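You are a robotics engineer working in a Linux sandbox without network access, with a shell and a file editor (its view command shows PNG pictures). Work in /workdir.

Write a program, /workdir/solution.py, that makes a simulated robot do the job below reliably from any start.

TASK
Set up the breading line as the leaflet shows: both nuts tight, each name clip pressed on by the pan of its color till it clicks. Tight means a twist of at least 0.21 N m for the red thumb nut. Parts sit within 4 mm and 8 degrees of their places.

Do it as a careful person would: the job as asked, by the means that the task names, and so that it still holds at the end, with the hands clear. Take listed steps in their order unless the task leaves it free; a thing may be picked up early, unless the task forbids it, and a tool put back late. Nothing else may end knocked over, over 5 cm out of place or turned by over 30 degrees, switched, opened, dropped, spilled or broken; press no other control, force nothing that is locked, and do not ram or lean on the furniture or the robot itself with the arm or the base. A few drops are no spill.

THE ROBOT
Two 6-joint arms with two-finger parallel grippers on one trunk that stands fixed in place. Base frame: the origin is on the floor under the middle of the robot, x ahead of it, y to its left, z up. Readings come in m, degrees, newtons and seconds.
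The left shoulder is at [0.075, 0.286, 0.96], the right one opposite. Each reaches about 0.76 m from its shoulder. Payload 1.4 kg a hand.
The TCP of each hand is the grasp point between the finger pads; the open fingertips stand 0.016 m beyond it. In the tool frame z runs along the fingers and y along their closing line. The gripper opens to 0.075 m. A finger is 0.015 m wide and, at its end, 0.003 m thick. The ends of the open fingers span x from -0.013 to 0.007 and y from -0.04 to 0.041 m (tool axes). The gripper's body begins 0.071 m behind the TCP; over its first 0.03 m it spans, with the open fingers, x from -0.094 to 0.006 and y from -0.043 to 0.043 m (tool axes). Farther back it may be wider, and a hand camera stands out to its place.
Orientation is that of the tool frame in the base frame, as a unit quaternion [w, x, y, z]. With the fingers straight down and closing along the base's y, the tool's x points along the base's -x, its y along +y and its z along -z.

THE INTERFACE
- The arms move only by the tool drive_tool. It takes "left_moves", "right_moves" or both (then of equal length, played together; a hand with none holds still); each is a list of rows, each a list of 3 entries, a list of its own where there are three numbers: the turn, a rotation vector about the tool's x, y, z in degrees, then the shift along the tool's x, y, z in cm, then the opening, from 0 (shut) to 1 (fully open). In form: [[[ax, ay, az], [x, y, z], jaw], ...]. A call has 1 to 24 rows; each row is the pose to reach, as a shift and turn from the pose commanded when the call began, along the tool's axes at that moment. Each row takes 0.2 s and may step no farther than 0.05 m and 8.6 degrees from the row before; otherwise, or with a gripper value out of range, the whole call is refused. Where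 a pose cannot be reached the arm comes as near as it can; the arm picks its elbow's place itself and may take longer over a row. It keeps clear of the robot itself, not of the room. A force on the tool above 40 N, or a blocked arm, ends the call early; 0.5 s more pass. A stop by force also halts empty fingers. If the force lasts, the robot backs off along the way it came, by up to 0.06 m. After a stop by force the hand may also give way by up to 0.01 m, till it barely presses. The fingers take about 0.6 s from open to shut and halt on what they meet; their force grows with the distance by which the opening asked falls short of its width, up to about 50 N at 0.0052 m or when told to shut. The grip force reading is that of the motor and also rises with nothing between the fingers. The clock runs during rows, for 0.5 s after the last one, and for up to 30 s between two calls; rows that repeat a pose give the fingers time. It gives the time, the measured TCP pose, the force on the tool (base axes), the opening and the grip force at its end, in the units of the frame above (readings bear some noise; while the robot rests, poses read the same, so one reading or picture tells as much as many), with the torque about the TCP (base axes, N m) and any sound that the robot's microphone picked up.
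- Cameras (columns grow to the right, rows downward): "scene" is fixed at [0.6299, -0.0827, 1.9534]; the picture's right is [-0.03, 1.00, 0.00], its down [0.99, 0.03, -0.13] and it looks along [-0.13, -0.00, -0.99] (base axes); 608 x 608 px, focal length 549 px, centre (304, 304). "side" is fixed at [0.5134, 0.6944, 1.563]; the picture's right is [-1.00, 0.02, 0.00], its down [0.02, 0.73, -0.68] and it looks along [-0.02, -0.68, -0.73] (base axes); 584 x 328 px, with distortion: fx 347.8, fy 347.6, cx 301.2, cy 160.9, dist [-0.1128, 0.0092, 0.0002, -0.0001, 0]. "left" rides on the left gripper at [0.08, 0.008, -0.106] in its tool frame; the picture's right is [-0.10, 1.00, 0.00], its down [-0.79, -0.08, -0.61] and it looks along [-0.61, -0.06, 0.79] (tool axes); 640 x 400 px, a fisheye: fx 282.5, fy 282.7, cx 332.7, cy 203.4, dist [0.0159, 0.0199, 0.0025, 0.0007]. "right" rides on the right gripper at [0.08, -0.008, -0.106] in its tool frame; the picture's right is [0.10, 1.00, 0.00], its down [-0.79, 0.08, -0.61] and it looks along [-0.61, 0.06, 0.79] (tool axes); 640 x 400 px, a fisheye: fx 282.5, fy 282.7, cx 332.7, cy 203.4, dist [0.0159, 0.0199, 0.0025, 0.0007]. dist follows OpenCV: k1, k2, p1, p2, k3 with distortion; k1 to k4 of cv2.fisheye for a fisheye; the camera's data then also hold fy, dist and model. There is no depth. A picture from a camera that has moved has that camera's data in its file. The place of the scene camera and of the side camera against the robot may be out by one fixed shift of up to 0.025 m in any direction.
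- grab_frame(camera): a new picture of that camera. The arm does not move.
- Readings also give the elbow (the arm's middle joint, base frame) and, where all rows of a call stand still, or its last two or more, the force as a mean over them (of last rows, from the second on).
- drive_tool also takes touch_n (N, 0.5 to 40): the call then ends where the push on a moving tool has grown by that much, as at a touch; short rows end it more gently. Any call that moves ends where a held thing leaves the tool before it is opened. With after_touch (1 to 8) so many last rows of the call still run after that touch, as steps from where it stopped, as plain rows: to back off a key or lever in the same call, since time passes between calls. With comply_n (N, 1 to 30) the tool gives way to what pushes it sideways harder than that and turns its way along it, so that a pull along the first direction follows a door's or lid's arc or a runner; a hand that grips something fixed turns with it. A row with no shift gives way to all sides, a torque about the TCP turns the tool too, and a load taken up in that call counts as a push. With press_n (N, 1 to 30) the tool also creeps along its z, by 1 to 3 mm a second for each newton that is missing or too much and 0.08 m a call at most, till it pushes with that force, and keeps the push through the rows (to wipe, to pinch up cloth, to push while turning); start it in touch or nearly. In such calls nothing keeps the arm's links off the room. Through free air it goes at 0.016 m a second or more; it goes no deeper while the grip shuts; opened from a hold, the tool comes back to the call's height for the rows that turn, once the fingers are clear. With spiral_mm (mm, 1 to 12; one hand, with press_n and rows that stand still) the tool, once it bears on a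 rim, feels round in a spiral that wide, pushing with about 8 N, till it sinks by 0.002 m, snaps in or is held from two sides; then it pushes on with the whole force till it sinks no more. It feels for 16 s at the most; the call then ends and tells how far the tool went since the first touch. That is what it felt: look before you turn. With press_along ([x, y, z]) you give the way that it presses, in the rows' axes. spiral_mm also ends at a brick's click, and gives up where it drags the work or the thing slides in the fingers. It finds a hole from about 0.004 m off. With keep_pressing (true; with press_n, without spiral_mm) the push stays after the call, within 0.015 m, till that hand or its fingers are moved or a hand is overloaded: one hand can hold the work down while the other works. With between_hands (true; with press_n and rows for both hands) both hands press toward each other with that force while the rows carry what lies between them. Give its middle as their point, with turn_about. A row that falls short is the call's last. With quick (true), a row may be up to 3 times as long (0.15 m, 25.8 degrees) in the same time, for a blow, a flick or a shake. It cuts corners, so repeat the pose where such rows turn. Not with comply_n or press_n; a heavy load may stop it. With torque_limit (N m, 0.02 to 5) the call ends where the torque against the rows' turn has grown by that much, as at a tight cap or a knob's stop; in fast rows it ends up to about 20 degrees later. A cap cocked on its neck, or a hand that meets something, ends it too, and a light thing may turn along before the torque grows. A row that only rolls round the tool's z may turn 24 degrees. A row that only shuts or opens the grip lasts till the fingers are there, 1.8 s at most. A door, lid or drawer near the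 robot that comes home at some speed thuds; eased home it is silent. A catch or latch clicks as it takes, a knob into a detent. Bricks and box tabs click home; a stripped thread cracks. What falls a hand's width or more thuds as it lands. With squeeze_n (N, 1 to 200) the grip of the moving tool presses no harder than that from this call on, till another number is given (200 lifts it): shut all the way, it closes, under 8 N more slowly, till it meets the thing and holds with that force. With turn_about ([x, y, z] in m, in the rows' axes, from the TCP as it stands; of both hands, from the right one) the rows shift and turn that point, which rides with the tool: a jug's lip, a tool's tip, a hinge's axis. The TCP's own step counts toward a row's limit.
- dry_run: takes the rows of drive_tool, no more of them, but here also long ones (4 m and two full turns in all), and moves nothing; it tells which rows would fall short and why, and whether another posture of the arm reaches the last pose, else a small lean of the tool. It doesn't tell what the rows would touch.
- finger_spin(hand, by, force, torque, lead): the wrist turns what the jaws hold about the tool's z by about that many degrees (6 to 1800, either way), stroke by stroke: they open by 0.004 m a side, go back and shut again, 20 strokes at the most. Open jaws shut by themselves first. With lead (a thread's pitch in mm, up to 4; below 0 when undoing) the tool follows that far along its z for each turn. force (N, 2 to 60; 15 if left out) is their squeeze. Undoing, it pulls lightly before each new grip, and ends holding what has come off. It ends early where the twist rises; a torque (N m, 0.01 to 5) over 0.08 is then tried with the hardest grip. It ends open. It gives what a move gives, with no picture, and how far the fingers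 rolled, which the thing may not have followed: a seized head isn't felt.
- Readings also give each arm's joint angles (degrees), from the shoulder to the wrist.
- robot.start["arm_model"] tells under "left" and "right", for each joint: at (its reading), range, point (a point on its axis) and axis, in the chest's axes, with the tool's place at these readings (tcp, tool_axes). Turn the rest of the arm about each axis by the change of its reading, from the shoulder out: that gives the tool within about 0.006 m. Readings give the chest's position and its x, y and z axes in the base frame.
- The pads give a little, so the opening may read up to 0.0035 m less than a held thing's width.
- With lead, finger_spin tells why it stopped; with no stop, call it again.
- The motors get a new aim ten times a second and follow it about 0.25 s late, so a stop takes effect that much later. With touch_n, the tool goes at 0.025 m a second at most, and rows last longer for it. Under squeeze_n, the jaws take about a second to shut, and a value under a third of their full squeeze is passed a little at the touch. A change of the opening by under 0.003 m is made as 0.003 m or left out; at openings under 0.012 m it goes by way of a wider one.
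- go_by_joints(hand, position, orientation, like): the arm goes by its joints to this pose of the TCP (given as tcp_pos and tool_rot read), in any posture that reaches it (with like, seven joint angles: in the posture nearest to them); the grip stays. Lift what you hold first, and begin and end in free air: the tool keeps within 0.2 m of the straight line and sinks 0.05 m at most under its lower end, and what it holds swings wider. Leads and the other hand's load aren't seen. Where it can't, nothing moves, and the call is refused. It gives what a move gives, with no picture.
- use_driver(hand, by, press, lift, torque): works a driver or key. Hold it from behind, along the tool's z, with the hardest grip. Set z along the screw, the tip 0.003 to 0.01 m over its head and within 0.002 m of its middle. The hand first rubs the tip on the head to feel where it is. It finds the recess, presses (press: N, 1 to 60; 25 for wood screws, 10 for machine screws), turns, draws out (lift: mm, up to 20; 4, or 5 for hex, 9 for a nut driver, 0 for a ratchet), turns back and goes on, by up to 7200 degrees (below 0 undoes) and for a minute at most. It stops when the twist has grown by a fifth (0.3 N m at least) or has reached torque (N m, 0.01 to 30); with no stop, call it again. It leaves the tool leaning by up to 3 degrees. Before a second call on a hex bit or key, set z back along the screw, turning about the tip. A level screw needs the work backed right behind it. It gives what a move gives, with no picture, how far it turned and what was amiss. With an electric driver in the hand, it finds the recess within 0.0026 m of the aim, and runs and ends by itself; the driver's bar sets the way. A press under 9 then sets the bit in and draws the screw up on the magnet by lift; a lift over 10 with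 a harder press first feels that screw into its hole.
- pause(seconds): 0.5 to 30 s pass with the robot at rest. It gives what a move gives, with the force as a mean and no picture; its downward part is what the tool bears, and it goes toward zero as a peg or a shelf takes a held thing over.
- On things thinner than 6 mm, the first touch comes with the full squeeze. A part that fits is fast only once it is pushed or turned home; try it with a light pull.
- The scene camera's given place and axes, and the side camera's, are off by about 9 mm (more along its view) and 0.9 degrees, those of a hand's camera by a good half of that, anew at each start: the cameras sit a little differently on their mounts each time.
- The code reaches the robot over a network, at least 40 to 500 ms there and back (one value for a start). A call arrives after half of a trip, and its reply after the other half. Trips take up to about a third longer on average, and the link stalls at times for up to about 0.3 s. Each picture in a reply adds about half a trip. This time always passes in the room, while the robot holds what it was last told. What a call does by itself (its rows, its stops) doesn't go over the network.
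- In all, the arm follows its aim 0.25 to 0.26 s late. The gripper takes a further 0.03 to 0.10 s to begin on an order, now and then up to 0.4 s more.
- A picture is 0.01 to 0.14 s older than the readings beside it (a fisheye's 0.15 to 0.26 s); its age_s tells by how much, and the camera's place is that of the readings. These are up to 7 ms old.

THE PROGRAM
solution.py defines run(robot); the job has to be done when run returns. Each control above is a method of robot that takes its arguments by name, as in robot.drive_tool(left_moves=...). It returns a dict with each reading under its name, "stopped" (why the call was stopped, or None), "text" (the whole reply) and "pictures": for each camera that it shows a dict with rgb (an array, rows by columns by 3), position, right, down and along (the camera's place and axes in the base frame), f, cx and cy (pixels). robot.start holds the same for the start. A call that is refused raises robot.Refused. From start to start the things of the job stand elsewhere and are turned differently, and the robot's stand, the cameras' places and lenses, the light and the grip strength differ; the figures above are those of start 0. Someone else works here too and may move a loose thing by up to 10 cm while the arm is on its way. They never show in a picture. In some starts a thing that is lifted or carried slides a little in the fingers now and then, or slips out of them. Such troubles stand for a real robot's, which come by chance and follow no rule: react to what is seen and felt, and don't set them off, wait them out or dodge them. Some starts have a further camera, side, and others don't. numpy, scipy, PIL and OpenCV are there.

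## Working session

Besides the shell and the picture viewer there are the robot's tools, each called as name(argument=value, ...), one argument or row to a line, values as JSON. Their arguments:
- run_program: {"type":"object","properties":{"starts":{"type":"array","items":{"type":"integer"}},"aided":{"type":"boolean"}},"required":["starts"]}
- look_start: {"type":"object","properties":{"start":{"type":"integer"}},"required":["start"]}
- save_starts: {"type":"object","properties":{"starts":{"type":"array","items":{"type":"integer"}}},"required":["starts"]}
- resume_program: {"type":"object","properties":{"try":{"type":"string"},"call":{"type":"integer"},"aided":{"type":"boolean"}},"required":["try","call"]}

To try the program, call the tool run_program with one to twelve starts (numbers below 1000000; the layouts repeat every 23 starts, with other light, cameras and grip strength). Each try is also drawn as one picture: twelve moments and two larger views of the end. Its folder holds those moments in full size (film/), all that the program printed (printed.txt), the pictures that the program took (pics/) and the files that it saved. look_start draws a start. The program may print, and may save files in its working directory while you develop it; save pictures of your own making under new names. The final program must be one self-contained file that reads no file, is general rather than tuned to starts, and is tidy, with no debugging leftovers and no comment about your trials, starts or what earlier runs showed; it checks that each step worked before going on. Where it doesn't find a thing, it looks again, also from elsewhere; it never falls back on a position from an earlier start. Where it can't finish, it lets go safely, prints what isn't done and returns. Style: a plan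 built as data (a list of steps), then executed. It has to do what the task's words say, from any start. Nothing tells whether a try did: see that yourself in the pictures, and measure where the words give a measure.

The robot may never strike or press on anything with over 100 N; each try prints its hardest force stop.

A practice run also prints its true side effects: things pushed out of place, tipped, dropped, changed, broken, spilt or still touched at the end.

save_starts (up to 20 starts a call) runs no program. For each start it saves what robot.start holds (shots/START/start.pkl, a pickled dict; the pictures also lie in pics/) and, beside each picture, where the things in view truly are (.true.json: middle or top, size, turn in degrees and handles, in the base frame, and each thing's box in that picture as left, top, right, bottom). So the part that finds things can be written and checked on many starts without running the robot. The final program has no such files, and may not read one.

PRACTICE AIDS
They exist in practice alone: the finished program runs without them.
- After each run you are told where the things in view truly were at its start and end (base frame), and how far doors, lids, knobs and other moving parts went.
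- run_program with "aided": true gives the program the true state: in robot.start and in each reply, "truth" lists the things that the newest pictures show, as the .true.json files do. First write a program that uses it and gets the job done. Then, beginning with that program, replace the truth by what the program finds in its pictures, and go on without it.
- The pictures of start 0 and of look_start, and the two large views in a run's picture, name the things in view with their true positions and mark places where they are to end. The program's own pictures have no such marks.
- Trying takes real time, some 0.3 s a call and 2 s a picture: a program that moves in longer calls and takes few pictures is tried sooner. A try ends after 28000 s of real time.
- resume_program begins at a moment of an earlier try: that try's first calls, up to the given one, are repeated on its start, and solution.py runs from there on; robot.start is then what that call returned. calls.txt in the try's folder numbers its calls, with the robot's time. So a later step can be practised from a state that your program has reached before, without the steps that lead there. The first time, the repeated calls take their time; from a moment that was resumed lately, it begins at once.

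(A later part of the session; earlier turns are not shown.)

```bash
cd /workdir && cat src/*.py > solution.py && cmp solution.py /tmp/solution_v1.py; wc -l src/*.py; cp -r src /tmp/src_ctx17_start; cat src/c_kin.py src/f_arm.py
```

```text
    96 src/a_geo.py
    98 src/b_shapes.py
    54 src/c_kin.py
   228 src/d_view.py
    48 src/e_gripper.py
   250 src/f_arm.py
   136 src/g_parts.py
   129 src/h_find.py
   229 src/i_world.py
    52 src/j_terrain.py
    79 src/j_u_lost.py
   269 src/k_choose.py
   366 src/l_handle.py
   319 src/m_plan.py
  2353 total
# ---------------------------------------------------------------- kinematics of one arm

SIDE = {"left": 1.0, "right": -1.0}
FOOT = np.array([0.06, 0.3, 0.96])
UPPER_ARM, FOREARM, WRIST = 0.264, np.array([-0.06, 0, 0.245]), 0.074
HAND = np.array([0.044, 0, 0.1663])
JOINT_RANGE = np.array([[-148, 173], [-88, 118], [2, 175], [-88, 88], [2, 178], [-118, 118]], float)
FINGERS_DOWN = np.diag([-1.0, 1.0, -1.0])


def joint_frames(hand, joints):
    """The tool's pose at these joint angles, with a point on each joint's axis and that axis."""
    side = SIDE[hand]
    links = [(FOOT * (1, side, 1), -side * EZ), (0.02 * EX, EY), (UPPER_ARM * EZ, EY),
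             (FOREARM, EY), (WRIST * EZ, -side * EX), (0 * EZ, -side * EZ)]
    point, rotation, points, axes = np.zeros(3), np.eye(3), [], []
    for (offset, axis), angle in zip(links, np.asarray(joints) - (0, 0, 0, 0, 90, 0)):
        point = point + rotation @ offset
        points.append(point)
        axes.append(rotation @ axis)
        rotation = rotation @ turn(axis * angle * DEG)
    return pose(point + rotation @ HAND, rotation), np.array(points), np.array(axes)


def forward(hand, joints):
    return joint_frames(hand, joints)[0]


def tool_jacobian(hand, joints):
    """The tool's shift and turn for one degree of each joint."""
    tool, points, axes = joint_frames(hand, joints)
    return np.hstack([np.cross(axes, tool[:3, 3] - points), axes]).T * DEG


def backward(hand, tool):
    """The joint angles for tool poses (one or many), and how much of the arm's length is to spare."""
    side, rotation = SIDE[hand], tool[..., :3, :3]
    x, y, z = np.moveaxis(tool[..., :3, 3] - rotation @ HAND - FOOT * (1, side, 1), -1, 0)
    swing = np.arctan2(y, x)
    cos, sin = np.cos(swing)[..., None], np.sin(swing)[..., None]
    ahead = cos * rotation[..., 0, :] + sin * rotation[..., 1, :]
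    across = cos * rotation[..., 1, :] - sin * rotation[..., 0, :]
    pitch = np.arctan2(ahead[..., 2], rotation[..., 2, 2]) % (2 * np.pi)
    out, up = np.hypot(x, y) - 0.02 - WRIST * np.sin(pitch), z - WRIST * np.cos(pitch)
    span, forearm = np.hypot(out, up), length(FOREARM)
    bend = np.arccos(np.clip((span ** 2 - UPPER_ARM ** 2 - forearm ** 2) / (2 * UPPER_ARM * forearm), -1, 1))
    shoulder = np.arctan2(out, up) - np.arctan2(forearm * np.sin(bend), UPPER_ARM + forearm * np.cos(bend))
    elbow = bend + np.arctan2(-FOREARM[0], FOREARM[2])
    joints = [-side * swing, shoulder, elbow, pitch - shoulder - elbow,
              np.pi / 2 + side * np.arcsin(np.clip(across[..., 2], -1, 1)),
              -side * np.arctan2(across[..., 0], across[..., 1])]
    return np.stack(joints, -1) / DEG, UPPER_ARM + forearm - span


# ---------------------------------------------------------------- one arm

# By how many degrees friction holds each joint back; the shoulder's grows with the arm's weight on it.
FRICTION, LOADED_FRICTION = np.array([0.55, 0.95, 0.8, 0.65, 0.75, 0.7]), 1.18
SHOULDER = np.eye(6)[1]
STIFFNESS = np.array([80, 80, 80, 10, 10, 10]) * DEG
LAG_ROWS = np.array([0, 0, 0, 0.65, 0.65, 0.65])
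DROOP, MOST_BIAS = np.array([0, -0.3, -0.15, 0, 0, 0]), np.array([1, 2, 2, 3, 2.5, 2])
# A tool that has to be aimed lower than usual by this many degrees of the shoulder rests on something.
BLOCKED_LEAD = 1.6
# What is unknown of an arm: six joint offsets, its foot's shift, and how shoulder and elbow sag.
ARM_DOUBT = np.array([2, 1.5, 1.5, 2, 2, 3.5, 0.015, 0.015, 0.003, 0.7, 0.7])
JOINT_PLAY = np.array([0.15, 0.15, 0.15, 0.3, 0.3, 0.4])
USABLE = JOINT_RANGE + [[3, -3], [3, -3], [17, -3], [2, -2], [3, -3], [2, -2]]
SCATTER = np.array([0.12, 0.25, 0.25, 0.25, 0.15, 0.15])
LOOSE, SNUG = spread(7, 7, 4, 4), spread(1, 2, 1.5, 1.2)
# The most that a row may shift the tool, turn it, and turn a joint.
BRISK, STEADY, GENTLE = (0.03, 5.5, 5.5), (0.01, 3.5, 3.5), (0.004, 2, 2)
PARKED = np.array([-75, 0, 85, 80, 90, 0.0])


class Trouble(Exception):
    """A step did not go as meant."""


def sag(joints, errors):
    upper = np.sin(joints[..., 1:2] * DEG)
    fore = np.sin((joints[..., 1:2] + joints[..., 2:3] - 14) * DEG)
    return errors[9] * (upper + fore) / 2 * SHOULDER + errors[10] * fore * np.eye(6)[2]


class Arm:
    """Knows where its tool truly is, and moves it in spite of soft, sticking joints."""

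    def __init__(self, robot, hand):
        self.robot, self.hand = robot, hand
        self.heard = ""
        self.read(robot.start)
        self.stated_mount = inverse(forward(hand, self.joints)) @ View(robot.start["pictures"][hand]).stated
        self.mount = self.stated_mount
        self.errors, self.error_cov = np.zeros(len(ARM_DOUBT)), np.diag(ARM_DOUBT ** 2)
        self.residual = np.zeros(6)
        self.bias, self.band = DROOP, FRICTION
        self.command, self.jaw = self.joints, FULL_OPENING
        self.load, self.empty_bias = None, DROOP

    def read(self, reply):
        w, x, y, z = reply[self.hand + "_tool_rot"]
        tool = pose(reply[self.hand + "_tcp_pos"], Rotation.from_quat([x, y, z, w]).as_matrix())
        self.joints = self.sharpened(np.delete(reply[self.hand + "_joint angles"], 2), tool)
        self.opening = reply[self.hand + "_opening"]
        self.reply = reply
        self.heard += str(reply.get("heard", ""))

    def sharpened(self, joints, tool):
        """Rounded joint readings, made finer by the tool's pose that was read with them."""
        weights = 1 / spread(0.06, 0.06, 0.05, 0.05)
        slopes = tool_jacobian(self.hand, joints) * weights[:, None]
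        miss = weights * gap(tool, forward(self.hand, joints))
        return joints + np.linalg.solve(slopes.T @ slopes + np.eye(6) / 0.05 ** 2, slopes.T @ miss)

    # Between readings and true poses.

    def modelled(self, joints, errors):
        tool = forward(self.hand, joints + errors[:6] + sag(joints, errors))
        return pose(tool[:3, 3] + errors[6:9], tool[:3, :3])

    def tool_at(self, joints):
        return nudge(self.modelled(joints, self.errors), self.residual)

    @property
    def tool(self):
        return self.tool_at(self.joints)

    def joints_for(self, tools):
        """The readings that put the tool truly at these poses, and the arm's length to spare."""
        tools = np.array(tools)
        tools[..., :3, 3] -= self.residual[:3] + self.errors[6:9]
        tools[..., :3, :3] = turn(-self.residual[3:]) @ tools[..., :3, :3]
        joints, spare = backward(self.hand, tools)
        joints = joints - self.errors[:6]
        return joints - sag(joints - sag(joints, self.errors), self.errors), spare

    def picture(self):
        """A new picture of the hand's camera, with the joint readings that go with it."""
        view = View(self.robot.grab_frame(camera=self.hand)["pictures"][self.hand])
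        self.joints = self.sharpened(self.joints, view.stated @ inverse(self.stated_mount))
        return view

    def camera_belief(self):
        """The camera's likely pose, its covariance, and how the arm's errors move it."""
        camera = self.modelled(self.joints, self.errors) @ self.mount
        slopes = np.array([gap(self.modelled(self.joints, self.errors + 1e-4 * step) @ self.mount, camera)
                           for step in np.eye(len(self.errors))]).T / 1e-4
        play = slopes[:, :6] * JOINT_PLAY
        cov = slopes @ self.error_cov @ slopes.T + play @ play.T + np.diag(spread(0.7, 0.7, 0.1, 0.1) ** 2)
        return camera, cov, slopes

    def learn_camera(self, found, found_cov):
        """Takes in where a picture showed the camera to be."""
        camera, cov, slopes = self.camera_belief()
        gain = self.error_cov @ slopes.T @ inverse(cov)
        self.errors = self.errors + gain @ gap(found, camera)
        self.error_cov = self.error_cov - gain @ (cov - found_cov) @ gain.T + np.diag((ARM_DOUBT / 60) ** 2)
        self.residual = gap(found @ inverse(self.mount), self.modelled(self.joints, self.errors))

    def find_mount(self):
        """Finds the camera's true place on the hand from the fingers' outline. Gives how well it fits."""
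        view, along = self.picture(), self.stated_mount[:3, 2]
        cov = np.diag(spread(3.5, 3.5, 0.4, 0.4) ** 2)
        cov[:3, :3] += np.outer(along, along) * (9 * MM) ** 2
        fingers = Body("fingers", finger_edges(self.opening), np.eye(4), np.zeros(6))
        fit = Fit(view, self.stated_mount, cov, [fingers]).solve(NEAR)
        return fit.camera, fingers.agreement

    # Moving.

    def send(self, commands, hold=0, **options):
        """Plays joint commands as rows, in as many calls as it takes."""
        rows, before = [], self.command
        for command in np.clip(commands, *(JOINT_RANGE + (0.7, -0.7)).T):
            step = gap(forward(self.hand, command), forward(self.hand, before))
            count = int(max(length(step[:3]) / 0.04, length(step[3:]) / DEG / 7)) + 1
            rows += list(np.linspace(before, command, count + 1)[1:])
            before = command
        rows += [before] * hold
        for first in range(0, len(rows), 24):
            batch, origin = rows[first:first + 24], inverse(forward(self.hand, self.command))
            steps = [origin @ forward(self.hand, row) for row in batch]
            moves = [[(turn_vector(step[:3, :3]) / DEG).tolist(), (step[:3, 3] * 100).tolist(),
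                      float(np.clip(self.jaw / FULL_OPENING, 0, 1))] for step in steps]
            self.read(self.robot.drive_tool(**{self.hand + "_moves": moves}, **options))
            self.command = batch[-1]
            if reason := self.reply["stopped"] or ("out of reach" in self.reply["text"] and "out of reach"):
                self.resync()
                raise Trouble(f"the {self.hand} arm was stopped: {reason}")

    def resync(self):
        """Sets the arm's command to where the arm is."""
        tool, self.command = forward(self.hand, self.joints), self.joints
        x, y, z, w = Rotation.from_matrix(tool[:3, :3]).as_quat().tolist()
        self.read(self.robot.go_by_joints(hand=self.hand, position=tool[:3, 3].tolist(), orientation=[w, x, y, z]))

    def paced(self, path, pace):
        """Readings for each row along a path from here, eased in and out."""
        path = np.vstack([self.joints, np.clip(path, *USABLE.T)])
        path = np.vstack([np.linspace(a, b, int(np.abs(b - a).max() / 10) + 2)[:-1] for a, b in zip(path, path[1:])]
                         + [path[-1]])
        steps = np.array([tool_jacobian(self.hand, a) @ (b - a) for a, b in zip(path, path[1:])])
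        sizes = np.c_[length(steps[:, :3]), length(steps[:, 3:]) / DEG, np.abs(np.diff(path, axis=0)).max(1)]
        along = np.r_[0, np.cumsum((sizes / pace).max(1) + 1e-9)]
        rows = np.arange(int(along[-1]) + 3)
        done = np.cumsum(np.minimum(np.minimum(rows, rows[::-1]) + 1, 3))
        return np.array([np.interp(done / done[-1] * along[-1], along, column) for column in path.T]).T

    def commands_for(self, rows):
        """Commands for rows of readings, each joint leading by as much as friction and lag hold it back."""
        rest, heading, rests, headings = self.joints, np.zeros(6), [], []
        for joints in rows:
            moving = np.abs(joints - rest) > 0.05
            heading, rest = np.where(moving, np.sign(joints - rest), heading), np.where(moving, joints, rest)
            rests.append(rest)
            headings.append(heading)
        rests = np.vstack([self.joints, rests, rest])
        headings = np.vstack([headings, heading, heading])
        speeds = np.gradient(rests, axis=0)
        bands = self.band + LOADED_FRICTION * SHOULDER * np.sin(rests.clip(0) * DEG)
        return rests + self.bias + headings * bands + speeds * LAG_ROWS, rests, heading

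    def follow(self, path, pace=GENTLE):
        """Moves along a path, and learns from where the joints come to rest."""
        commands, (start, *_, rest), heading = self.commands_for(self.paced(path, pace))
        self.send([*commands, commands[-1], rest + self.bias])
        stuck = np.abs(self.joints - start) < np.minimum(0.08, 0.4 * np.abs(rest - start))
        short = np.abs(heading) * (rest - self.joints) + 0.2 * FRICTION * heading * stuck
        self.bias = np.clip(self.bias + 0.45 * short, -MOST_BIAS, MOST_BIAS)
        self.band = np.clip(self.band + 0.25 * heading * short, 0.3 * FRICTION, 1.7 * FRICTION)

    def bear(self, path, force=(0, 0, 0), pace=GENTLE, **options):
        """Moves in touch with something, and leaves the joints bearing on it with a force."""
        commands, rests, _ = self.commands_for(self.paced(path, pace))
        self.send(commands + [self.effort(force, joints) for joints in rests], hold=1, **options)

    def effort(self, force, joints):
        """How far the commands must lead for the tool to bear with a force."""
        return force @ tool_jacobian(self.hand, joints)[:3] / DEG / STIFFNESS

    def lean(self, joints, force, rows):
        """Lets a force build up against what holds the tool at these readings."""
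        self.send(np.linspace(self.command, joints + self.bias + self.effort(force, joints), rows + 1)[1:], hold=1)

    def relax(self, rows=3):
        self.lean(self.joints, 0 * EZ, rows)

    def straight(self, start, end):
        """The readings along a straight line between two true poses."""
        way = gap(end, start)
        count = int(max(length(way[:3]) / 0.01, length(way[3:]) / DEG / 5)) + 1
        return np.clip(self.joints_for([nudge(start, way * k / count) for k in range(count + 1)])[0], *USABLE.T)

    def swing(self, joints):
        self.follow([joints], BRISK)

    def line(self, tool, pace=GENTLE):
        self.follow(self.straight(self.tool, tool)[1:], pace)

    def slope(self):
        """The tool's shift for each metre that the shoulder alone raises it."""
        way = tool_jacobian(self.hand, self.joints)[:3, 1]
        return way / way[2]

    def dip(self, depth, push=0):
        """Lowers the tool by the shoulder alone. With the other joints stuck, it keeps exactly to its slope."""
        self.bear([self.joints - SHOULDER * depth / tool_jacobian(self.hand, self.joints)[2, 1]], -push * EZ)

    def scale(self, tolerance):
        """The matrix that measures a miss in tolerances, at the foot of the part in hand if there is one.
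        A miss along the shoulder's slope counts as height alone."""
        shear = np.eye(6)
        if self.load:
            shear[:3, 3:] = np.cross(self.tool[:3, :3] @ self.load.in_hand[:3, 3], np.eye(3))
        shear[:2] -= np.outer(self.slope()[:2], shear[2])
        return shear / tolerance[:, None]

    def settle(self, tool, tolerance=SNUG, tries=8):
        """Moves to a true pose and corrects, with the joints best fit for it, till it is within tolerance."""
        if length(gap(tool, self.tool) / LOOSE) > 1:
            self.line(tool)
        scale = self.scale(tolerance)
        for _ in range(tries):
            miss = scale @ gap(tool, self.tool)
            if length(miss) < 1:
                break
            slopes, choices = scale @ tool_jacobian(self.hand, self.joints), []
            for used in list(itertools.product((0, 1), repeat=6))[1:]:
                step = np.linalg.solve((slopes * used).T @ (slopes * used) + 0.01 * np.eye(6), (slopes * used).T @ miss)
                choices.append((length(miss - slopes @ step) ** 2 + 0.5 * np.sum((slopes * used * SCATTER) ** 2), step))
            step = min(choices, key=lambda choice: choice[0])[1]
            self.follow([self.joints + step])
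            lift = tool_jacobian(self.hand, self.joints)[2]
            if lift @ (DROOP - self.bias) > BLOCKED_LEAD * abs(lift[1]):
                self.bias, self.band = DROOP, FRICTION
                self.relax()
                raise Trouble(f"something is in the way of the {self.hand} hand")

    def grip(self, opening, **options):
        self.jaw = opening
        self.send([self.command], hold=1, **options)
```

```bash
cd /workdir && cat src/k_choose.py
```

```text
# ---------------------------------------------------------------- choosing arms, grasps and places

FINGER_ROOM, RELEASE_ROOM = 0.012, 0.007
HANDLING_COST, TOWING_COST, MISHAP_COST = 4, 2, 3
# Where a part can stand on the frame's deck for a while: x, y, yaw and a cost, which is high near an edge.
DECK_SPOTS = {GUARD: [(x, y * step, yaw, cost + 2.5 * abs(y)) for y in (-1, 0, 1) for yaw in (-90, 90)
                      for x, step, cost in ((-143, 35, 8), (-52.5, 60, 2.5), (52.5, 60, 2), (175, 60, 6))],
              NUT: [(x, -94, 0, 2) for x in (-52.5, 52.5)]}
STROKE_HEADINGS, STROKE_PITCHES = np.arange(-270, 270, 6), (0, 15, 28, 35, 41, 46, 50)
STROKE_HEIGHT, STROKE_OPENING, LONGEST_STROKE = 0.0155, 0.037, 90
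STROKES = np.array([[hand_pose(EZ * STROKE_HEIGHT, heading, pitch) for heading in STROKE_HEADINGS]
                    for pitch in STROKE_PITCHES])
FRICTION_RADIUS = 0.19
# The robot's own body ends at this x and z; balls about the hand keep clear of it.
BODY_EDGE = np.array([0.166, 0.851])
HAND_BALLS = np.array([[-0.044, 0, -0.055, 0.065], [-0.044, 0, -0.122, 0.052], [0.08, 0, -0.106, 0.015]])

Way = collections.namedtuple("Way", "cost arm grasp twist spot")
Tow = collections.namedtuple("Tow", "arm grasp shift frames blockers")


def reach_cost(arm, tools):
    """How awkward it is for the arm to come down to each of the poses; infinite where it cannot."""
    balls = placed(tools, HAND_BALLS[:, :3])[..., ::2]
    apart = (length(np.maximum(balls - BODY_EDGE, 0)) - HAND_BALLS[:, 3]).min(-1)
    cost = np.where(apart > 0.018, np.exp(3 - apart / 0.01), np.inf)
    for height in (0, 0.04):
        joints, spare = arm.joints_for(tools + np.outer((0, 0, height, 0), (0, 0, 0, 1)))
        room = np.minimum(joints - JOINT_RANGE[:, 0], JOINT_RANGE[:, 1] - joints).min(-1)
        room = np.minimum(room, joints[..., 1] + 30)
        cost = cost + np.where((spare > 0.004) & (room > 5), np.exp(1 - spare / 0.012) + np.exp(1 - room / 8), np.inf)
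    return cost


def clearance_cost(terrain, tools, openings):
    """How tight it is around the gripper and its camera's view at each of the poses; infinite where it would touch."""
    openings = np.broadcast_to(np.minimum(openings, FULL_OPENING) / MM, tools.shape[:-2]).round().ravel()
    flat, cost = tools.reshape(-1, 4, 4), np.full(len(openings), np.inf)
    for opening, first in itertools.product(set(openings), range(0, len(flat), 1000)):
        clear = first + np.flatnonzero(openings[first:first + 1000] == opening)
        for extra, price in enumerate((3, 1.2, 0.4, 0)):
            clear = clear[terrain.headroom(flat[clear], hand_cloud(opening), extra) > 0.5 * MM]
            cost[clear] = price
    return (cost + 3 * (terrain.headroom(flat, SIGHT_LINE) < 0)).reshape(tools.shape[:-2])


def tool_costs(arms, terrain, tools, openings, wanted=True):
    """For each arm, the cost of having its hand at each of the poses."""
    costs = np.where(wanted, [reach_cost(arm, tools) for arm in arms], np.inf)
    usable = np.isfinite(costs).any(0)
    costs[:, usable] += clearance_cost(terrain, tools[usable], np.broadcast_to(openings, usable.shape)[usable])
    return costs


def finger_room(twist):
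    return FINGER_ROOM + np.abs(twist) * 0.6 * MM


def terrain_later(world, part, frame):
    """The terrain by the time of a part's turn, with the frame at this pose and the seats before it taken."""
    earlier = itertools.takewhile(lambda seat: part.name not in seat.names, SEATS)
    things = [(seat.kind.shape, frame @ seat.pose) for seat in earlier] + [(FRAME.shape, frame)]
    return Terrain(things + [(other.shape, other.pose) for other in world.loose() if other is not part])


def pick_costs(world, part, terrain=None):
    """The cost of taking a part from where it is, by arm, grasp and twist."""
    kind, twists = part.kind, np.array(TWISTS)
    tools = part.pose @ kind.approaches
    turned = tools @ inverse(kind.grasps)[:, None]
    free = world.floor_room(turned, part) > 0
    free &= kind.period > 0 and not (part.carrier or part.askew)
    openings = kind.widths[:, None] + finger_room(twists)
    terrain = terrain or world.terrain(part if part.askew else None)
    costs = tool_costs(world.arms, terrain, tools, openings, free | (twists == 0))
    if part.askew:
        upright = flat_pose(0.5, 0, 0, TABLE + 0.2)
        costs += clearance_cost(Terrain([(part.shape, upright)]), upright @ kind.approaches, openings)
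    mishaps = np.array([part.mishaps[arm.hand] for arm in world.arms])
    return costs + (kind.costs + MISHAP_COST * mishaps)[..., None] + np.abs(twists) / 6


def seat_costs(world, seat, frame, also=()):
    """The cost of letting a part go at a seat, by arm and grasp, were the frame at this pose and more seats taken."""
    kind, shift = seat.kind, frame @ inverse(world.frame.pose)
    terrain = Terrain([(other.shape, shift @ other.pose) for other in [world.frame] + world.seated()]
                      + [(other.kind.shape, frame @ other.pose) for other in also])
    costs = tool_costs(world.arms, terrain, frame @ seat.goals[:, None] @ kind.grasps, kind.widths + seat.room)
    return kind.any_turn((costs + seat.prices[:, None]).min(1)) + seat.steepness


def free_spots(world, part, tow):
    """Poses where a part could stand for a while: as they are now, as they are after a tow, and their costs."""
    def room_at(spots):
        rooms = [world.floor_room(spots, part, tow.frames if tow else ())]
        rooms += [outside(other.kind, placed(inverse(other.pose) @ spots, part.kind.footprint)[..., :2]).min(-1) - 0.1
                  for other in world.loose() if other.hemmed and other is not part]
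        return np.min(rooms, 0) * (world.overhang(spots, part) < 0)

    spots = np.array([flat_pose(x, y, 0) for x, y in np.vstack(GROUND[::6, ::6])])
    spots = np.vstack([spots @ pose(rotation=rot_z(yaw)) for yaw in range(0, part.kind.period or 1, 30)])
    room = batched(room_at, spots, 3000)
    free = room > 0.008
    now = later = spots[free]
    costs = 2.5 * np.exp(-room[free] / 0.02)
    terrain, sole = world.terrain(part), (part.kind.footprint + 0.012 * EZ, np.full(len(part.kind.footprint), 4))
    towing_hand = apply(FRAME.grasps[tow.grasp] if tow else pose(EZ), hand_cloud(60)[0])
    for x, y, yaw, cost in DECK_SPOTS.get(part.kind, ()):
        at = flat_pose(x * MM, y * MM, yaw, DECK * MM)
        clear = part.shape.distance(apply(inverse(at), towing_hand)).min() > 0.02
        if clear and (part.kind is GUARD or not tow) and terrain.headroom(world.frame.pose @ at, sole) > 0:
            later = np.vstack([later, [(tow.frames[-1] if tow else world.frame.pose) @ at]])
            now, costs = np.vstack([now, [world.frame.pose @ at]]), np.r_[costs, cost]
    return now, later, costs + 2 * length(now[:, :2, 3] - part.pose[:2, 3]) + HANDLING_COST


def best_way(world, costs, spot=None):
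    arm, grasp, twist = np.unravel_index(costs.argmin(), costs.shape)
    return Way(costs.min(), world.arms[arm], grasp, twist, spot)


def way_by_spot(world, part, picks, seats, tow=None):
    """The best way to a spot from which the part can go on to its seat, after the tow if there is one."""
    kind, openings = part.kind, part.kind.widths + FINGER_ROOM
    now, later, costs = free_spots(world, part, tow)
    terrains = world.terrain(part), terrain_later(world, part, tow.frames[-1]) if tow else world.terrain(part)

    def totals(down, up):
        up = up + kind.costs
        onward = np.minimum((up + seats[:, None]).min((0, 2)), up.min((0, 2)) + 5 * HANDLING_COST)
        return kind.any_turn(down), onward + (kind.any_turn(down) + picks.min(-1)[:, None]).min((0, 2))

    def bounds_at(spots):
        return totals(*[np.array([reach_cost(arm, spots[:, k, None] @ kind.grasps) for arm in world.arms])
                        for k in (0, 1)])[1]

    best = Way(np.inf, None, 0, 0, None)
    if len(now):
        bounds = costs + batched(bounds_at, np.stack([now, later], 1), 100)
        for batch in np.array_split(bounds.argsort(), len(now) // 30 + 1)[:12]:
            if bounds[batch[0]] >= best.cost:
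                break
            down, total = totals(*[tool_costs(world.arms, terrain, at[batch, None] @ kind.grasps, openings)
                                   for terrain, at in zip(terrains, (now, later))])
            k = (total + costs[batch]).argmin()
            way = best_way(world, picks + down[:, k, :, None], now[batch[k]])._replace(cost=total[k] + costs[batch[k]])
            best = min(best, way, key=lambda way: way.cost)
    return best


def way_to_seat(world, part, seat):
    """The best way for a part toward its seat: straight there, or to a spot where it is taken anew."""
    picks, seats = pick_costs(world, part), seat_costs(world, seat, world.frame.pose)
    ways = [best_way(world, picks + seats[..., None])]
    if np.isfinite(picks.min()) and ways[0].cost > picks.min() + seats.min() + HANDLING_COST + 2:
        ways.append(way_by_spot(world, part, picks + part.moves ** 2, seats))
    return min(ways, key=lambda way: way.cost)


def hindrance(world, seat, empty):
    """How much harder the other empty seats get to reach once this one is taken."""
    costs = [[min(seat_costs(world, other, world.frame.pose, also).min(), 30) for also in ([seat], [])]
             for other in empty if other is not seat]
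    return sum(after - before for after, before in costs)


def stroke_costs(costs):
    """From the costs along STROKE_HEADINGS, those of strokes by their first heading and their span."""
    costs, spans = np.minimum(costs, 1e4), np.arange(3, LONGEST_STROKE // 6 + 1)
    sums, first = np.cumsum(costs, -1), np.arange(1, len(STROKE_HEADINGS) - spans[-1])[:, None]
    means = (sums[..., first + spans] - sums[..., first - 1]) / (spans + 1)
    ends = costs[..., first] + costs[..., first + spans]
    steepness = (np.maximum(np.array(STROKE_PITCHES) - 32, 0) / 6) ** 2
    return means + 0.3 * ends + 55 / spans + steepness[:, None, None], first[:, 0], spans


@functools.cache
def seat_tools():
    """For each seat, the hand's poses there in the frame's axes, with their costs among the parts before it."""
    frame, found = flat_pose(0.5, 0, 0), []
    things = [(FRAME.shape, frame)]
    for seat in SEATS:
        terrain, kind = Terrain(things), seat.kind
        tools = seat.goals[:, None] @ kind.grasps
        costs = clearance_cost(terrain, frame @ tools, kind.widths + seat.room) + seat.prices[:, None]
        costs += kind.costs + seat.steepness
        found.append((tools[costs < costs.min() + 16], costs[costs < costs.min() + 16]))
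        if kind is NUT:
            tools = seat.pose @ STROKES
            found.append((tools, clearance_cost(terrain, frame @ tools, STROKE_OPENING)))
        things.append((kind.shape, frame @ seat.pose))
    return found


def working_costs(world, frames):
    """How awkward all the seats are to reach with the frame at each of these poses."""
    total = 0
    for tools, costs in seat_tools():
        clear = np.isfinite(costs)
        reach = np.full((len(world.arms), len(frames), *costs.shape), np.inf)
        reach[:, :, clear] = [reach_cost(arm, frames[:, None] @ tools[clear]) + costs[clear] for arm in world.arms]
        if costs.ndim > 1:
            reach = stroke_costs(reach)[0]
        total = total + np.minimum(np.moveaxis(reach, 1, 0).reshape(len(frames), -1).min(1), 40)
    return total


def towed(frame, point, shift):
    """The frame's poses while a point of it is drawn along a straight way; it swings in behind that point."""
    frames, count = [], max(1, round(float(length(shift)) / 0.015))
    for _ in range(count):
        lever = frame[:3, :3] @ (point - (*FRAME.outline.mean(1), 0))
        swing = np.cross(lever, shift / count)[2] / (FRICTION_RADIUS ** 2 + length(lever[:2]) ** 2)
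        frame = nudge(frame @ pose(point), np.r_[shift / count, 0, 0, swing]) @ pose(-point)
        frames.append(frame)
    return np.array(frames)


def tows_from(world, grips, point, longest, fixed):
    """The tows that the best of some grips at one point of the frame allow, each with its cost."""
    frame, loose = world.frame.pose, world.loose()
    own = np.flatnonzero(np.isfinite(grips).any(0))
    for reach, angle in itertools.product(np.arange(0.03, longest, 0.02), range(130, 231, 10)):
        shift = rot_z(angle) @ EX * reach
        costs = grips[:, own] + [reach_cost(arm, pose(shift) @ frame @ FRAME.grasps[own]) for arm in world.arms]
        arm, grasp = np.unravel_index(costs.argmin(), costs.shape)
        frames = towed(frame, point, shift)
        overhang = world.overhang(frames[-1], world.frame)
        if costs.min() < 12 and overhang < 0.03:
            gaps = np.array([outside(FRAME, placed(inverse(frames) @ part.pose, part.kind.footprint)[..., :2]).min()
                             for part in loose])
            blockers = [part for part, room in zip(loose, gaps) if room < 0.004 + 0.04 * reach]
            cost = TOWING_COST + 0.5 * costs.min() + 10 * reach + np.exp(-gaps.clip(0) / 0.012).sum()
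            cost += max(overhang - 0.012, 0) / 0.01
            cost += sum(HANDLING_COST * (0.3 + part.moves + part.kind.face_height / 0.05) for part in blockers)
            cost += sum(1000 for part in blockers if part in fixed)
            yield cost, Tow(world.arms[arm], own[grasp], shift, frames, blockers)


def hemmed_in(world, frame):
    """The loose parts that would get much harder to take with the frame at this pose."""
    return [part for part in world.loose()
            if outside(FRAME, apply(inverse(frame) @ part.pose, part.kind.footprint)[:, :2]).min() < 0.07
            and pick_costs(world, part, terrain_later(world, part, frame)).min() > pick_costs(world, part).min() + 6]


def choose_tow(world, fixed):
    """How best to draw the frame to where all its seats are in reach, if at all. Parts in fixed stay.
    A frame that can be held in few places is first drawn only a little nearer."""
    grips = tool_costs(world.arms, world.terrain(), world.frame.pose @ FRAME.grasps, FRAME.widths + FINGER_ROOM)
    grips = np.where(grips + FRAME.costs < 12, grips + FRAME.costs, np.inf)
    points = (FRAME.grasps @ inverse(PINCH))[:, :3, 3].round(4)
    usable = np.unique(points[np.isfinite(grips).any(0)], axis=0)
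    longest = 0.26 if len(usable) > 6 else 0.1
    options = [option for point in usable for option in
               tows_from(world, np.where((points == point).all(1), grips, np.inf), point, longest, fixed)]
    poses = [world.frame.pose] + [tow.frames[-1] for _, tow in options]
    keys = np.round([[at[0, 3] / 0.015, at[1, 3] / 0.04, yaw_of(at) / 6] for at in poses])
    _, first, same = np.unique(keys, axis=0, return_index=True, return_inverse=True)
    working = batched(functools.partial(working_costs, world), np.array(poses)[first], 40)
    totals = 2 * working[same.ravel()] + ([0] + [cost for cost, _ in options])
    if totals.argmin() == 0:
        return None
    tow = options[totals.argmin() - 1][1]
    tow.blockers.extend(part for part in hemmed_in(world, tow.frames[-1]) if part not in tow.blockers + fixed)
    tow.blockers.sort(key=lambda part: part.kind is GUARD)
    return tow
```

```bash
cd /workdir && cat src/l_handle.py
```

```text
# ---------------------------------------------------------------- carrying parts

ROUGH, HOVER, FIRMEST_PUSH = spread(3, 3, 3, 3), 0.004, 31
OFFSETS = np.vstack(np.mgrid[-10:10.1:0.5, -10:10.1:0.5].T) * MM


def cloud_of(arm):
    """The cloud of the hand with what it holds, or else with its fingers both as they are and as they will be."""
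    points, levels = hand_cloud(round(arm.opening / MM))
    if arm.load:
        held = apply(arm.load.in_hand, arm.load.shape.points[::2])
        more = held, np.zeros(len(held), int)
    else:
        more = hand_cloud(round(arm.jaw / MM))
    return np.vstack([points, more[0]]), np.r_[levels, more[1]]


def height_to_clear(world, arm, tool, extra=5):
    """How far the hand has to be over a pose to be clear of everything there."""
    return max(0.0, -world.terrain().headroom(tool, cloud_of(arm), extra))


def rise(world, arm, more=0.005):
    """Lifts the hand gently out of what stands around it."""
    arm.line(raised(arm.tool, height_to_clear(world, arm, arm.tool) + more), STEADY)


def travel(world, arm, goal):
    """Goes to a true pose by the lowest way that is clear."""
    terrain, cloud, start = world.terrain(), cloud_of(arm), arm.tool
    for level in min(start[2, 3], goal[2, 3]) + np.arange(0, 0.25, 0.015):
        up, down = (arm.straight(end, raised(end, max(level - end[2, 3], 0))) for end in (start, goal))
        across = np.linspace(up[-1], down[-1], int(np.abs(up[-1] - down[-1]).max() / 1.5) + 2)
        if terrain.headroom(np.array([arm.tool_at(joints) for joints in across]), cloud, 4).min() > 0.012:
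            break
    arm.follow(np.vstack([up[1:], down[::-1]]), BRISK)


def park(world, arms):
    for arm in arms:
        if np.abs(arm.joints - PARKED).max() > 10:
            travel(world, arm, arm.tool_at(PARKED))


def hover_over(world, arm, part, grasp, opening):
    """Brings the open fingers to just over a part, guided by the hand's camera."""
    park(world, [other for other in world.arms if other is not arm])
    arm.jaw = min(opening, FULL_OPENING)
    height = height_to_clear(world, arm, part.pose @ grasp)
    travel(world, arm, raised(part.pose @ grasp, height + 0.022))
    fit = world.look(arm, part)
    part.confirm(in_view=True)
    if part.kind is CLIP:
        world.check_name(part, fit)
    arm.settle(raised(part.pose @ grasp, height + 0.006), SNUG * 1.5)
    world.look(arm)
    part.confirm()
    arm.settle(raised(part.pose @ grasp, height + 0.006), SNUG * (2, 2, 3, 2, 2, 2))


def reach_for(world, arm, part, grasp, opening):
    """Brings the open fingers round a part; one that lies askew is neared along its own upright."""
    before = raised(grasp, 0.022 * part.askew)
    hover_over(world, arm, part, before, opening)
    if part.askew:
        arm.settle(part.pose @ before, SNUG * 1.5)
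        world.look(arm)
        arm.settle(part.pose @ before, SNUG * 1.5)
    arm.settle(part.pose @ grasp, SNUG * 1.5)
    world.look(arm)
    part.confirm()
    arm.settle(part.pose @ grasp, SNUG * 1.2)
    if arm.tool[2, 3] > (part.pose @ grasp)[2, 3] + 0.005:
        raise Trouble(f"the fingers do not get round the {part.name}")


def shut_on(arm, part, width, squeeze=None):
    """Shuts the fingers, and makes sure that they hold something of the right width."""
    arm.grip(0, squeeze_n=squeeze or part.kind.squeeze)
    if not max(width - 0.005, 0.001) < arm.opening < width + 0.004:
        raise Trouble(f"the fingers did not close on the {part.name}")


def pick(world, part, way):
    """Takes hold of a part, lifts it a little, and makes sure that it came along."""
    kind, arm = part.kind, way.arm
    approach, width = kind.approaches[way.grasp, way.twist], kind.widths[way.grasp]
    reach_for(world, arm, part, approach, width + finger_room(TWISTS[way.twist]))
    shut_on(arm, part, width)
    arm.load, arm.empty_bias = part, arm.bias
    part.holder, part.carrier, part.seat, part.askew = arm, "camera", None, False
    # Shut fingers centre the part and square it up; along the pads it stays as it was seen.
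    off = gap(inverse(part.pose @ approach) @ arm.tool, np.eye(4))
    part.in_hand = inverse(kind.grasps[way.grasp] @ nudge(np.eye(4), off * (1, 0, 1, 0, 1, 0)))
    part.pose = arm.tool @ part.in_hand
    part.loosen(2 if way.twist else 0.6, 2)
    arm.settle(raised(arm.tool, 0.015), ROUGH * 1.5, tries=3)
    world.look(arm, part)
    part.confirm()


def draw_nearer(world, part):
    """Draws a part that is beyond grasp some way nearer under the shut fingertips, if they can get onto it.
    The hand lies on its side for that, which keeps its camera off the table."""
    spots = apply(part.pose, 0.7 * part.kind.footprint[::2] + EZ * (part.kind.face_height + 0.009))
    ways = list(itertools.product(range(-60, 61, 15), range(45, 66, 5), (-90, 90)))
    tools = np.array([[hand_pose(spot, heading, pitch) @ pose(-0.007 * EZ, rot_z(roll))
                       for heading, pitch, roll in ways] for spot in spots])
    shifts = np.array([pose(rot_z(heading) @ EX * -0.06) for heading, _, _ in ways])
    costs = tool_costs(world.arms, world.terrain(), tools, 0, world.floor_room(shifts @ part.pose, part) > 0.003)
    way = best_way(world, costs + length(spots - part.pose[:3, 3])[:, None] / 0.01)
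    if np.isfinite(way.cost):
        arm, shift = way.arm, shifts[way.twist]
        reach_for(world, arm, part, inverse(part.pose) @ tools[way.grasp, way.twist], 0)
        arm.dip(0.008, push=3)
        arm.bear(arm.straight(arm.tool, shift @ arm.tool)[1:], -3 * EZ)
        arm.relax()
        part.pose = shift @ part.pose


def best_goal(world, arm, goals, prices, room):
    """Of some poses for the part in hand, in any of its turns, the one that suits the arm best."""
    part = arm.load
    goals = goals[:, None] @ part.kind.turns
    tools, terrain = goals @ inverse(part.in_hand), world.terrain()
    costs = np.minimum(reach_cost(arm, tools), 100) + prices[:, None]
    costs += np.minimum(clearance_cost(terrain, tools, arm.opening + room), 8)
    costs -= np.minimum(terrain.headroom(tools, hand_cloud(round((arm.opening + room) / MM))), 0) / MM
    best = np.unravel_index(costs.argmin(), costs.shape)
    if costs[best] > 50:
        raise Trouble(f"the {part.name} cannot be put down the way it is held")
    return goals[best]


def carry_over(world, arm, goal):
    """Brings the part in hand to safely over a pose, and looks."""
    part, tool = arm.load, goal @ inverse(arm.load.in_hand)
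    travel(world, arm, raised(tool, max(HOVER, height_to_clear(world, arm, tool)) + 0.015))
    part.cov[:6, :6] += np.diag((3 * SLIPPING) ** 2)
    world.look(arm, part)


def close_in(world, arm, goal, tolerance):
    """Brings the part in hand to where a short dip ends at goal(), a pose that follows from what each picture shows."""
    def tool(over):
        return pose(arm.slope() * over) @ goal() @ inverse(arm.load.in_hand)

    for over in (2 * HOVER, HOVER, HOVER, HOVER):
        arm.settle(tool(over), tolerance * (1.5 if over > HOVER else 1), tries=4)
        world.look(arm)
        if length(arm.scale(tolerance * (1, 1, 2, 1, 1, 1)) @ gap(tool(HOVER), arm.tool)) < 1.2:
            break


def let_go(world, arm, room, resting):
    """Opens the fingers, lifts them clear, and looks for the part near where it should come to rest."""
    part = arm.load
    arm.relax()
    arm.grip(max(arm.opening + room + 0.002, 0.013))
    arm.load, arm.bias, part.holder, part.pose = None, arm.empty_bias, None, resting
    part.carrier = "frame" if resting[2, 3] > TABLE + 0.003 else None
    part.doubt(part.seat.settling if part.seat else SURVEYED)
    rise(world, arm, 0.01)
    world.look(arm, part)


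def set_down(world, arm, spots, prices):
    """Stands the part in hand on the table or the frame's deck, at the best of some spots."""
    part, spot = arm.load, best_goal(world, arm, spots, prices, RELEASE_ROOM)
    carry_over(world, arm, raised(spot, 0.003))
    close_in(world, arm, lambda: raised(spot, 0.003), ROUGH)
    arm.bear(arm.straight(arm.tool, spot @ inverse(part.in_hand))[1:])
    at = arm.tool @ part.in_hand
    let_go(world, arm, RELEASE_ROOM, flat_pose(*at[:2, 3], yaw_of(at), spot[2, 3]))
    part.confirm()


def misfit(world, part, seat):
    """How far a part is from its seat: a shift and a turn in the frame's axes."""
    at = inverse(world.frame.pose) @ (part.holder.tool @ part.in_hand if part.holder else part.pose)
    miss = min((gap(at, seat.pose @ way) for way in part.kind.turns), key=lambda miss: length(miss[3:]))
    return miss * (1, 1, 1, 1, 1, part.kind.period > 0)


def held_fast(world, arm, seat):
    """Whether the part in hand stays on its seat when it is pushed to either side."""
    joints, places = arm.joints, []
    for side in (-1, 1):
        arm.lean(joints, 3.5 * side * arm.tool[:3, 1] - 2.5 * EZ, 4)
        world.look(arm, world.frame)
        places.append(misfit(world, arm.load, seat)[:2])
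    arm.lean(joints, -2.5 * EZ, 3)
    return length(places[1] - places[0]) < 3 * MM and length(places[0]) < 7 * MM


def lower_onto(arm, tool, rim, snug):
    """Lets the hand down past a rim at some height over a pose, and on to that pose.
    Into a snug seat it goes under a light push, for as long as it sinks."""
    arm.dip(arm.tool[2, 3] - tool[2, 3] - rim + 0.005)
    before = np.inf
    while snug and 0.5 * MM < (height := arm.tool[2, 3] - tool[2, 3]) < before - 0.7 * MM:
        arm.dip(0.002, push=1.5)
        before = height
    if not snug:
        arm.bear(arm.straight(arm.tool, tool)[1:])


def next_offset(world, arm, seat, misses):
    """Where the part in hand most likely seems to be when it truly is over its seat, given the offsets and heights
    at which it has met the rim. Pictures tell least about its distance, and that shows in the rim's height."""
    sight = unit(arm.load.pose[:3, 3] - (arm.tool @ arm.mount)[:3, 3]) @ world.frame.pose[:3, :3]
    cov = np.outer(sight, sight) * (3 * MM) ** 2 + np.diag(seat.doubt ** 2)
    errors = np.c_[OFFSETS, np.full(len(OFFSETS), misses[-1][2] - seat.entry - 0.7 * MM)]
    chances = 1 / (4 + (errors @ inverse(cov) * errors).sum(1)) ** 3
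    for miss in misses:
        chances *= 1 - 0.85 * np.exp(-(length(OFFSETS - miss[:2]) / seat.play) ** 2)
    return OFFSETS[chances.argmax()]


def clicked(arm):
    """Whether a catch was heard to take, and not to let go again since."""
    return max(arm.heard.rfind("snap"), arm.heard.rfind("click")) > arm.heard.rfind("pop")


def press_home(arm):
    """Pushes the clip in hand down ever harder. Tells whether it has clicked."""
    joints = arm.joints
    for push in range(6, 50, 4):
        arm.lean(joints, -push * EZ, 5)
        if clicked(arm) or length(arm.reply[arm.hand + "_ft_force"]) > FIRMEST_PUSH:
            break
    arm.lean(joints, -2 * EZ, 9)
    return clicked(arm)


def goes_home(world, arm, seat):
    """Whether a part that has sunk into its seat is truly on it. A clip is pressed on for that."""
    if seat.kind is CLIP:
        return press_home(arm)
    return seat.kind is not NUT or held_fast(world, arm, seat)


def centre(world, arm, goal):
    """Corrects the sideways drift of a part that has been lowered into a seat with play, just over goal()."""
    for _ in range(3):
        miss = gap(goal(), arm.tool @ arm.load.in_hand)
        if length(miss[:2]) < 1.3 * MM and miss[2] > -0.004:
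            break
        arm.settle(raised(goal(), 0.001) @ inverse(arm.load.in_hand), spread(1, 3, 3, 2), tries=4)
        world.look(arm)


def insert(world, arm, seat):
    """Puts the part in hand on its seat and lets it go.
    Where it meets the rim, it is lifted and tried a little aside."""
    part, frame = arm.load, world.frame
    local = inverse(frame.pose) @ best_goal(world, arm, frame.pose @ seat.goals, seat.prices, seat.room)
    release, rim, offset, misses = (local - seat.pose)[2, 3], seat.entry, np.zeros(2), []

    def goal(height):
        return frame.pose @ pose((*offset, height - release)) @ local

    carry_over(world, arm, goal(rim))
    for _ in range(12):
        part.confirm()
        close_in(world, arm, lambda: goal(rim), seat.tolerance)
        part.confirm()
        frame.confirm()
        arm.heard = ""
        lower_onto(arm, goal(release) @ inverse(part.in_hand), rim - release, seat.snug)
        world.look(arm, part if part.kind is GUARD else frame)
        miss = misfit(world, part, seat)[:3]
        deep_enough = release + 0.005 if seat.entry - release > 0.008 else rim - 1.7 * MM
        if miss[2] < deep_enough and length(miss[:2]) < 0.008 and goes_home(world, arm, seat):
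            if not seat.snug:
                offset = np.zeros(2)
                centre(world, arm, lambda: goal(release))
            turned = min(part.kind.turns, key=lambda way: length(gap(local, seat.pose @ way)[3:]))
            part.seat = seat
            return let_go(world, arm, seat.room, raised(frame.pose @ seat.pose @ turned, seat.thread))
        misses.append((*offset, miss[2]))
        rim = np.clip(np.max(misses, 0)[2], seat.entry - 0.001, seat.entry + 0.005)
        offset = next_offset(world, arm, seat, misses)
        arm.relax()
        arm.line(raised(arm.tool, max(rim + 0.005 - miss[2], 0.005)))
    raise Trouble(f"the {part.name} does not go onto its seat")


# ---------------------------------------------------------------- the frame and the nuts

THREAD_PITCH, TIGHT_TWIST = 1.2 * MM, 0.22


def tow_frame(world, tow):
    """Pinches a web of the frame's deck and draws the frame along, with no more force than it takes."""
    arm, frame = tow.arm, world.frame
    reach_for(world, arm, frame, FRAME.grasps[tow.grasp], FRAME.widths[tow.grasp] + FINGER_ROOM)
    shut_on(arm, frame, FRAME.widths[tow.grasp])
    start, held = arm.tool, inverse(frame.pose) @ arm.tool
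    point = (held @ inverse(PINCH))[:3, 3]
    way, total = unit(tow.shift), length(tow.shift)
    first, pull, trim, done = frame.pose, 8.0, np.zeros(6), 0.0
    while done < total - 0.004 and pull < 34:
        here, aim = (arm.joints_for(towed(first, point, way * far)[-1] @ held)[0]
                     for far in (done, min(done + 0.012, total)))
        trim += 0.6 * (here - arm.joints)
        arm.lean(aim + trim, pull * way, 4)
        moved = (arm.tool @ inverse(PINCH) - start @ inverse(PINCH))[:3, 3] @ way - done
        done += moved
        pull += np.clip((0.009 - moved) / 0.005, -2, 1.5)
        world.move_frame(towed(first, point, way * done)[-1])
    arm.relax(9)
    arm.grip(FRAME.widths[tow.grasp] + FINGER_ROOM)
    for part in world.parts.values():
        if part is frame or part.carrier:
            part.doubt(spread(5, 0.2, 0.1, 4) if part is frame else SURVEYED)
    rise(world, arm, 0.04)
    world.look(arm, frame)
    frame.confirm()


def screw_down(world, nut):
    """Gives a nut some strokes down its stud. At the bottom the grip hardens till it meets enough twist."""
    tools = world.frame.pose @ nut.seat.pose @ STROKES
    costs, firsts, spans = stroke_costs(tool_costs(world.arms, world.terrain(nut), tools, STROKE_OPENING))
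    for hand, pitch in nut.slips:
        costs[hand, pitch] += MISHAP_COST
    if costs.min() > 100 or len(nut.twists) > 150:
        raise Trouble(f"the {nut.name} cannot be turned tight")
    hand, pitch, first, span = np.unravel_index(costs.argmin(), costs.shape)
    arm, stroke = world.arms[hand], STROKES[pitch, firsts[first]:firsts[first] + spans[span] + 1][::-1]

    def set_height(height):
        nut.pose = raised(world.frame.pose @ nut.seat.pose, np.clip(height, 0, nut.seat.thread))
        nut.doubt(spread(0.3, 0.7, 0.2, 0))
        return misfit(world, nut, nut.seat)[2]

    set_height(misfit(world, nut, nut.seat)[2])
    nut.slips.append((hand, pitch))
    back = stroke[len(stroke) // 2::-1]
    reach_for(world, arm, nut, back[0], STROKE_OPENING)
    height = set_height(misfit(world, nut, nut.seat)[2])
    for _ in range(16):
        if nut.stalls and len(stroke) > 9:
            stroke, back = stroke[1:-1], back[:-1]
        arm.follow(arm.joints_for(nut.pose @ back)[0][1:], STEADY)
        shut_on(arm, nut, NUT.widths[0], min(25 + 8 * nut.stalls, 200))
        arm.bear(arm.joints_for(nut.pose @ stroke)[0][1:], -EZ * (height > 0.0055), STEADY)
        nut.twists.append(arm.reply[arm.hand + "_torque"][2])
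        arm.jaw = STROKE_OPENING
        arm.relax()
        running = np.median(nut.twists[:12])
        if height < 2.5 * MM:
            twists = np.array(nut.twists[-2:]) - running
            nut.stalls += twists[-1] > TIGHT_TWIST / 2
            nut.tight = twists.min() > (2 if nut.stalls < 6 else 1) * TIGHT_TWIST
        if nut.tight:
            print(f"The {nut.name} stood a twist of {max(nut.twists[-nut.stalls:]) - running:.2f} N m.")
            break
        height, back = set_height(height - THREAD_PITCH * spans[span] * 6 / 360), stroke[::-1]
    nut.slips.pop()
    nut.doubt(spread(0.3, 1, 0.2, 0))
    rise(world, arm)
    world.look(arm, nut)
```

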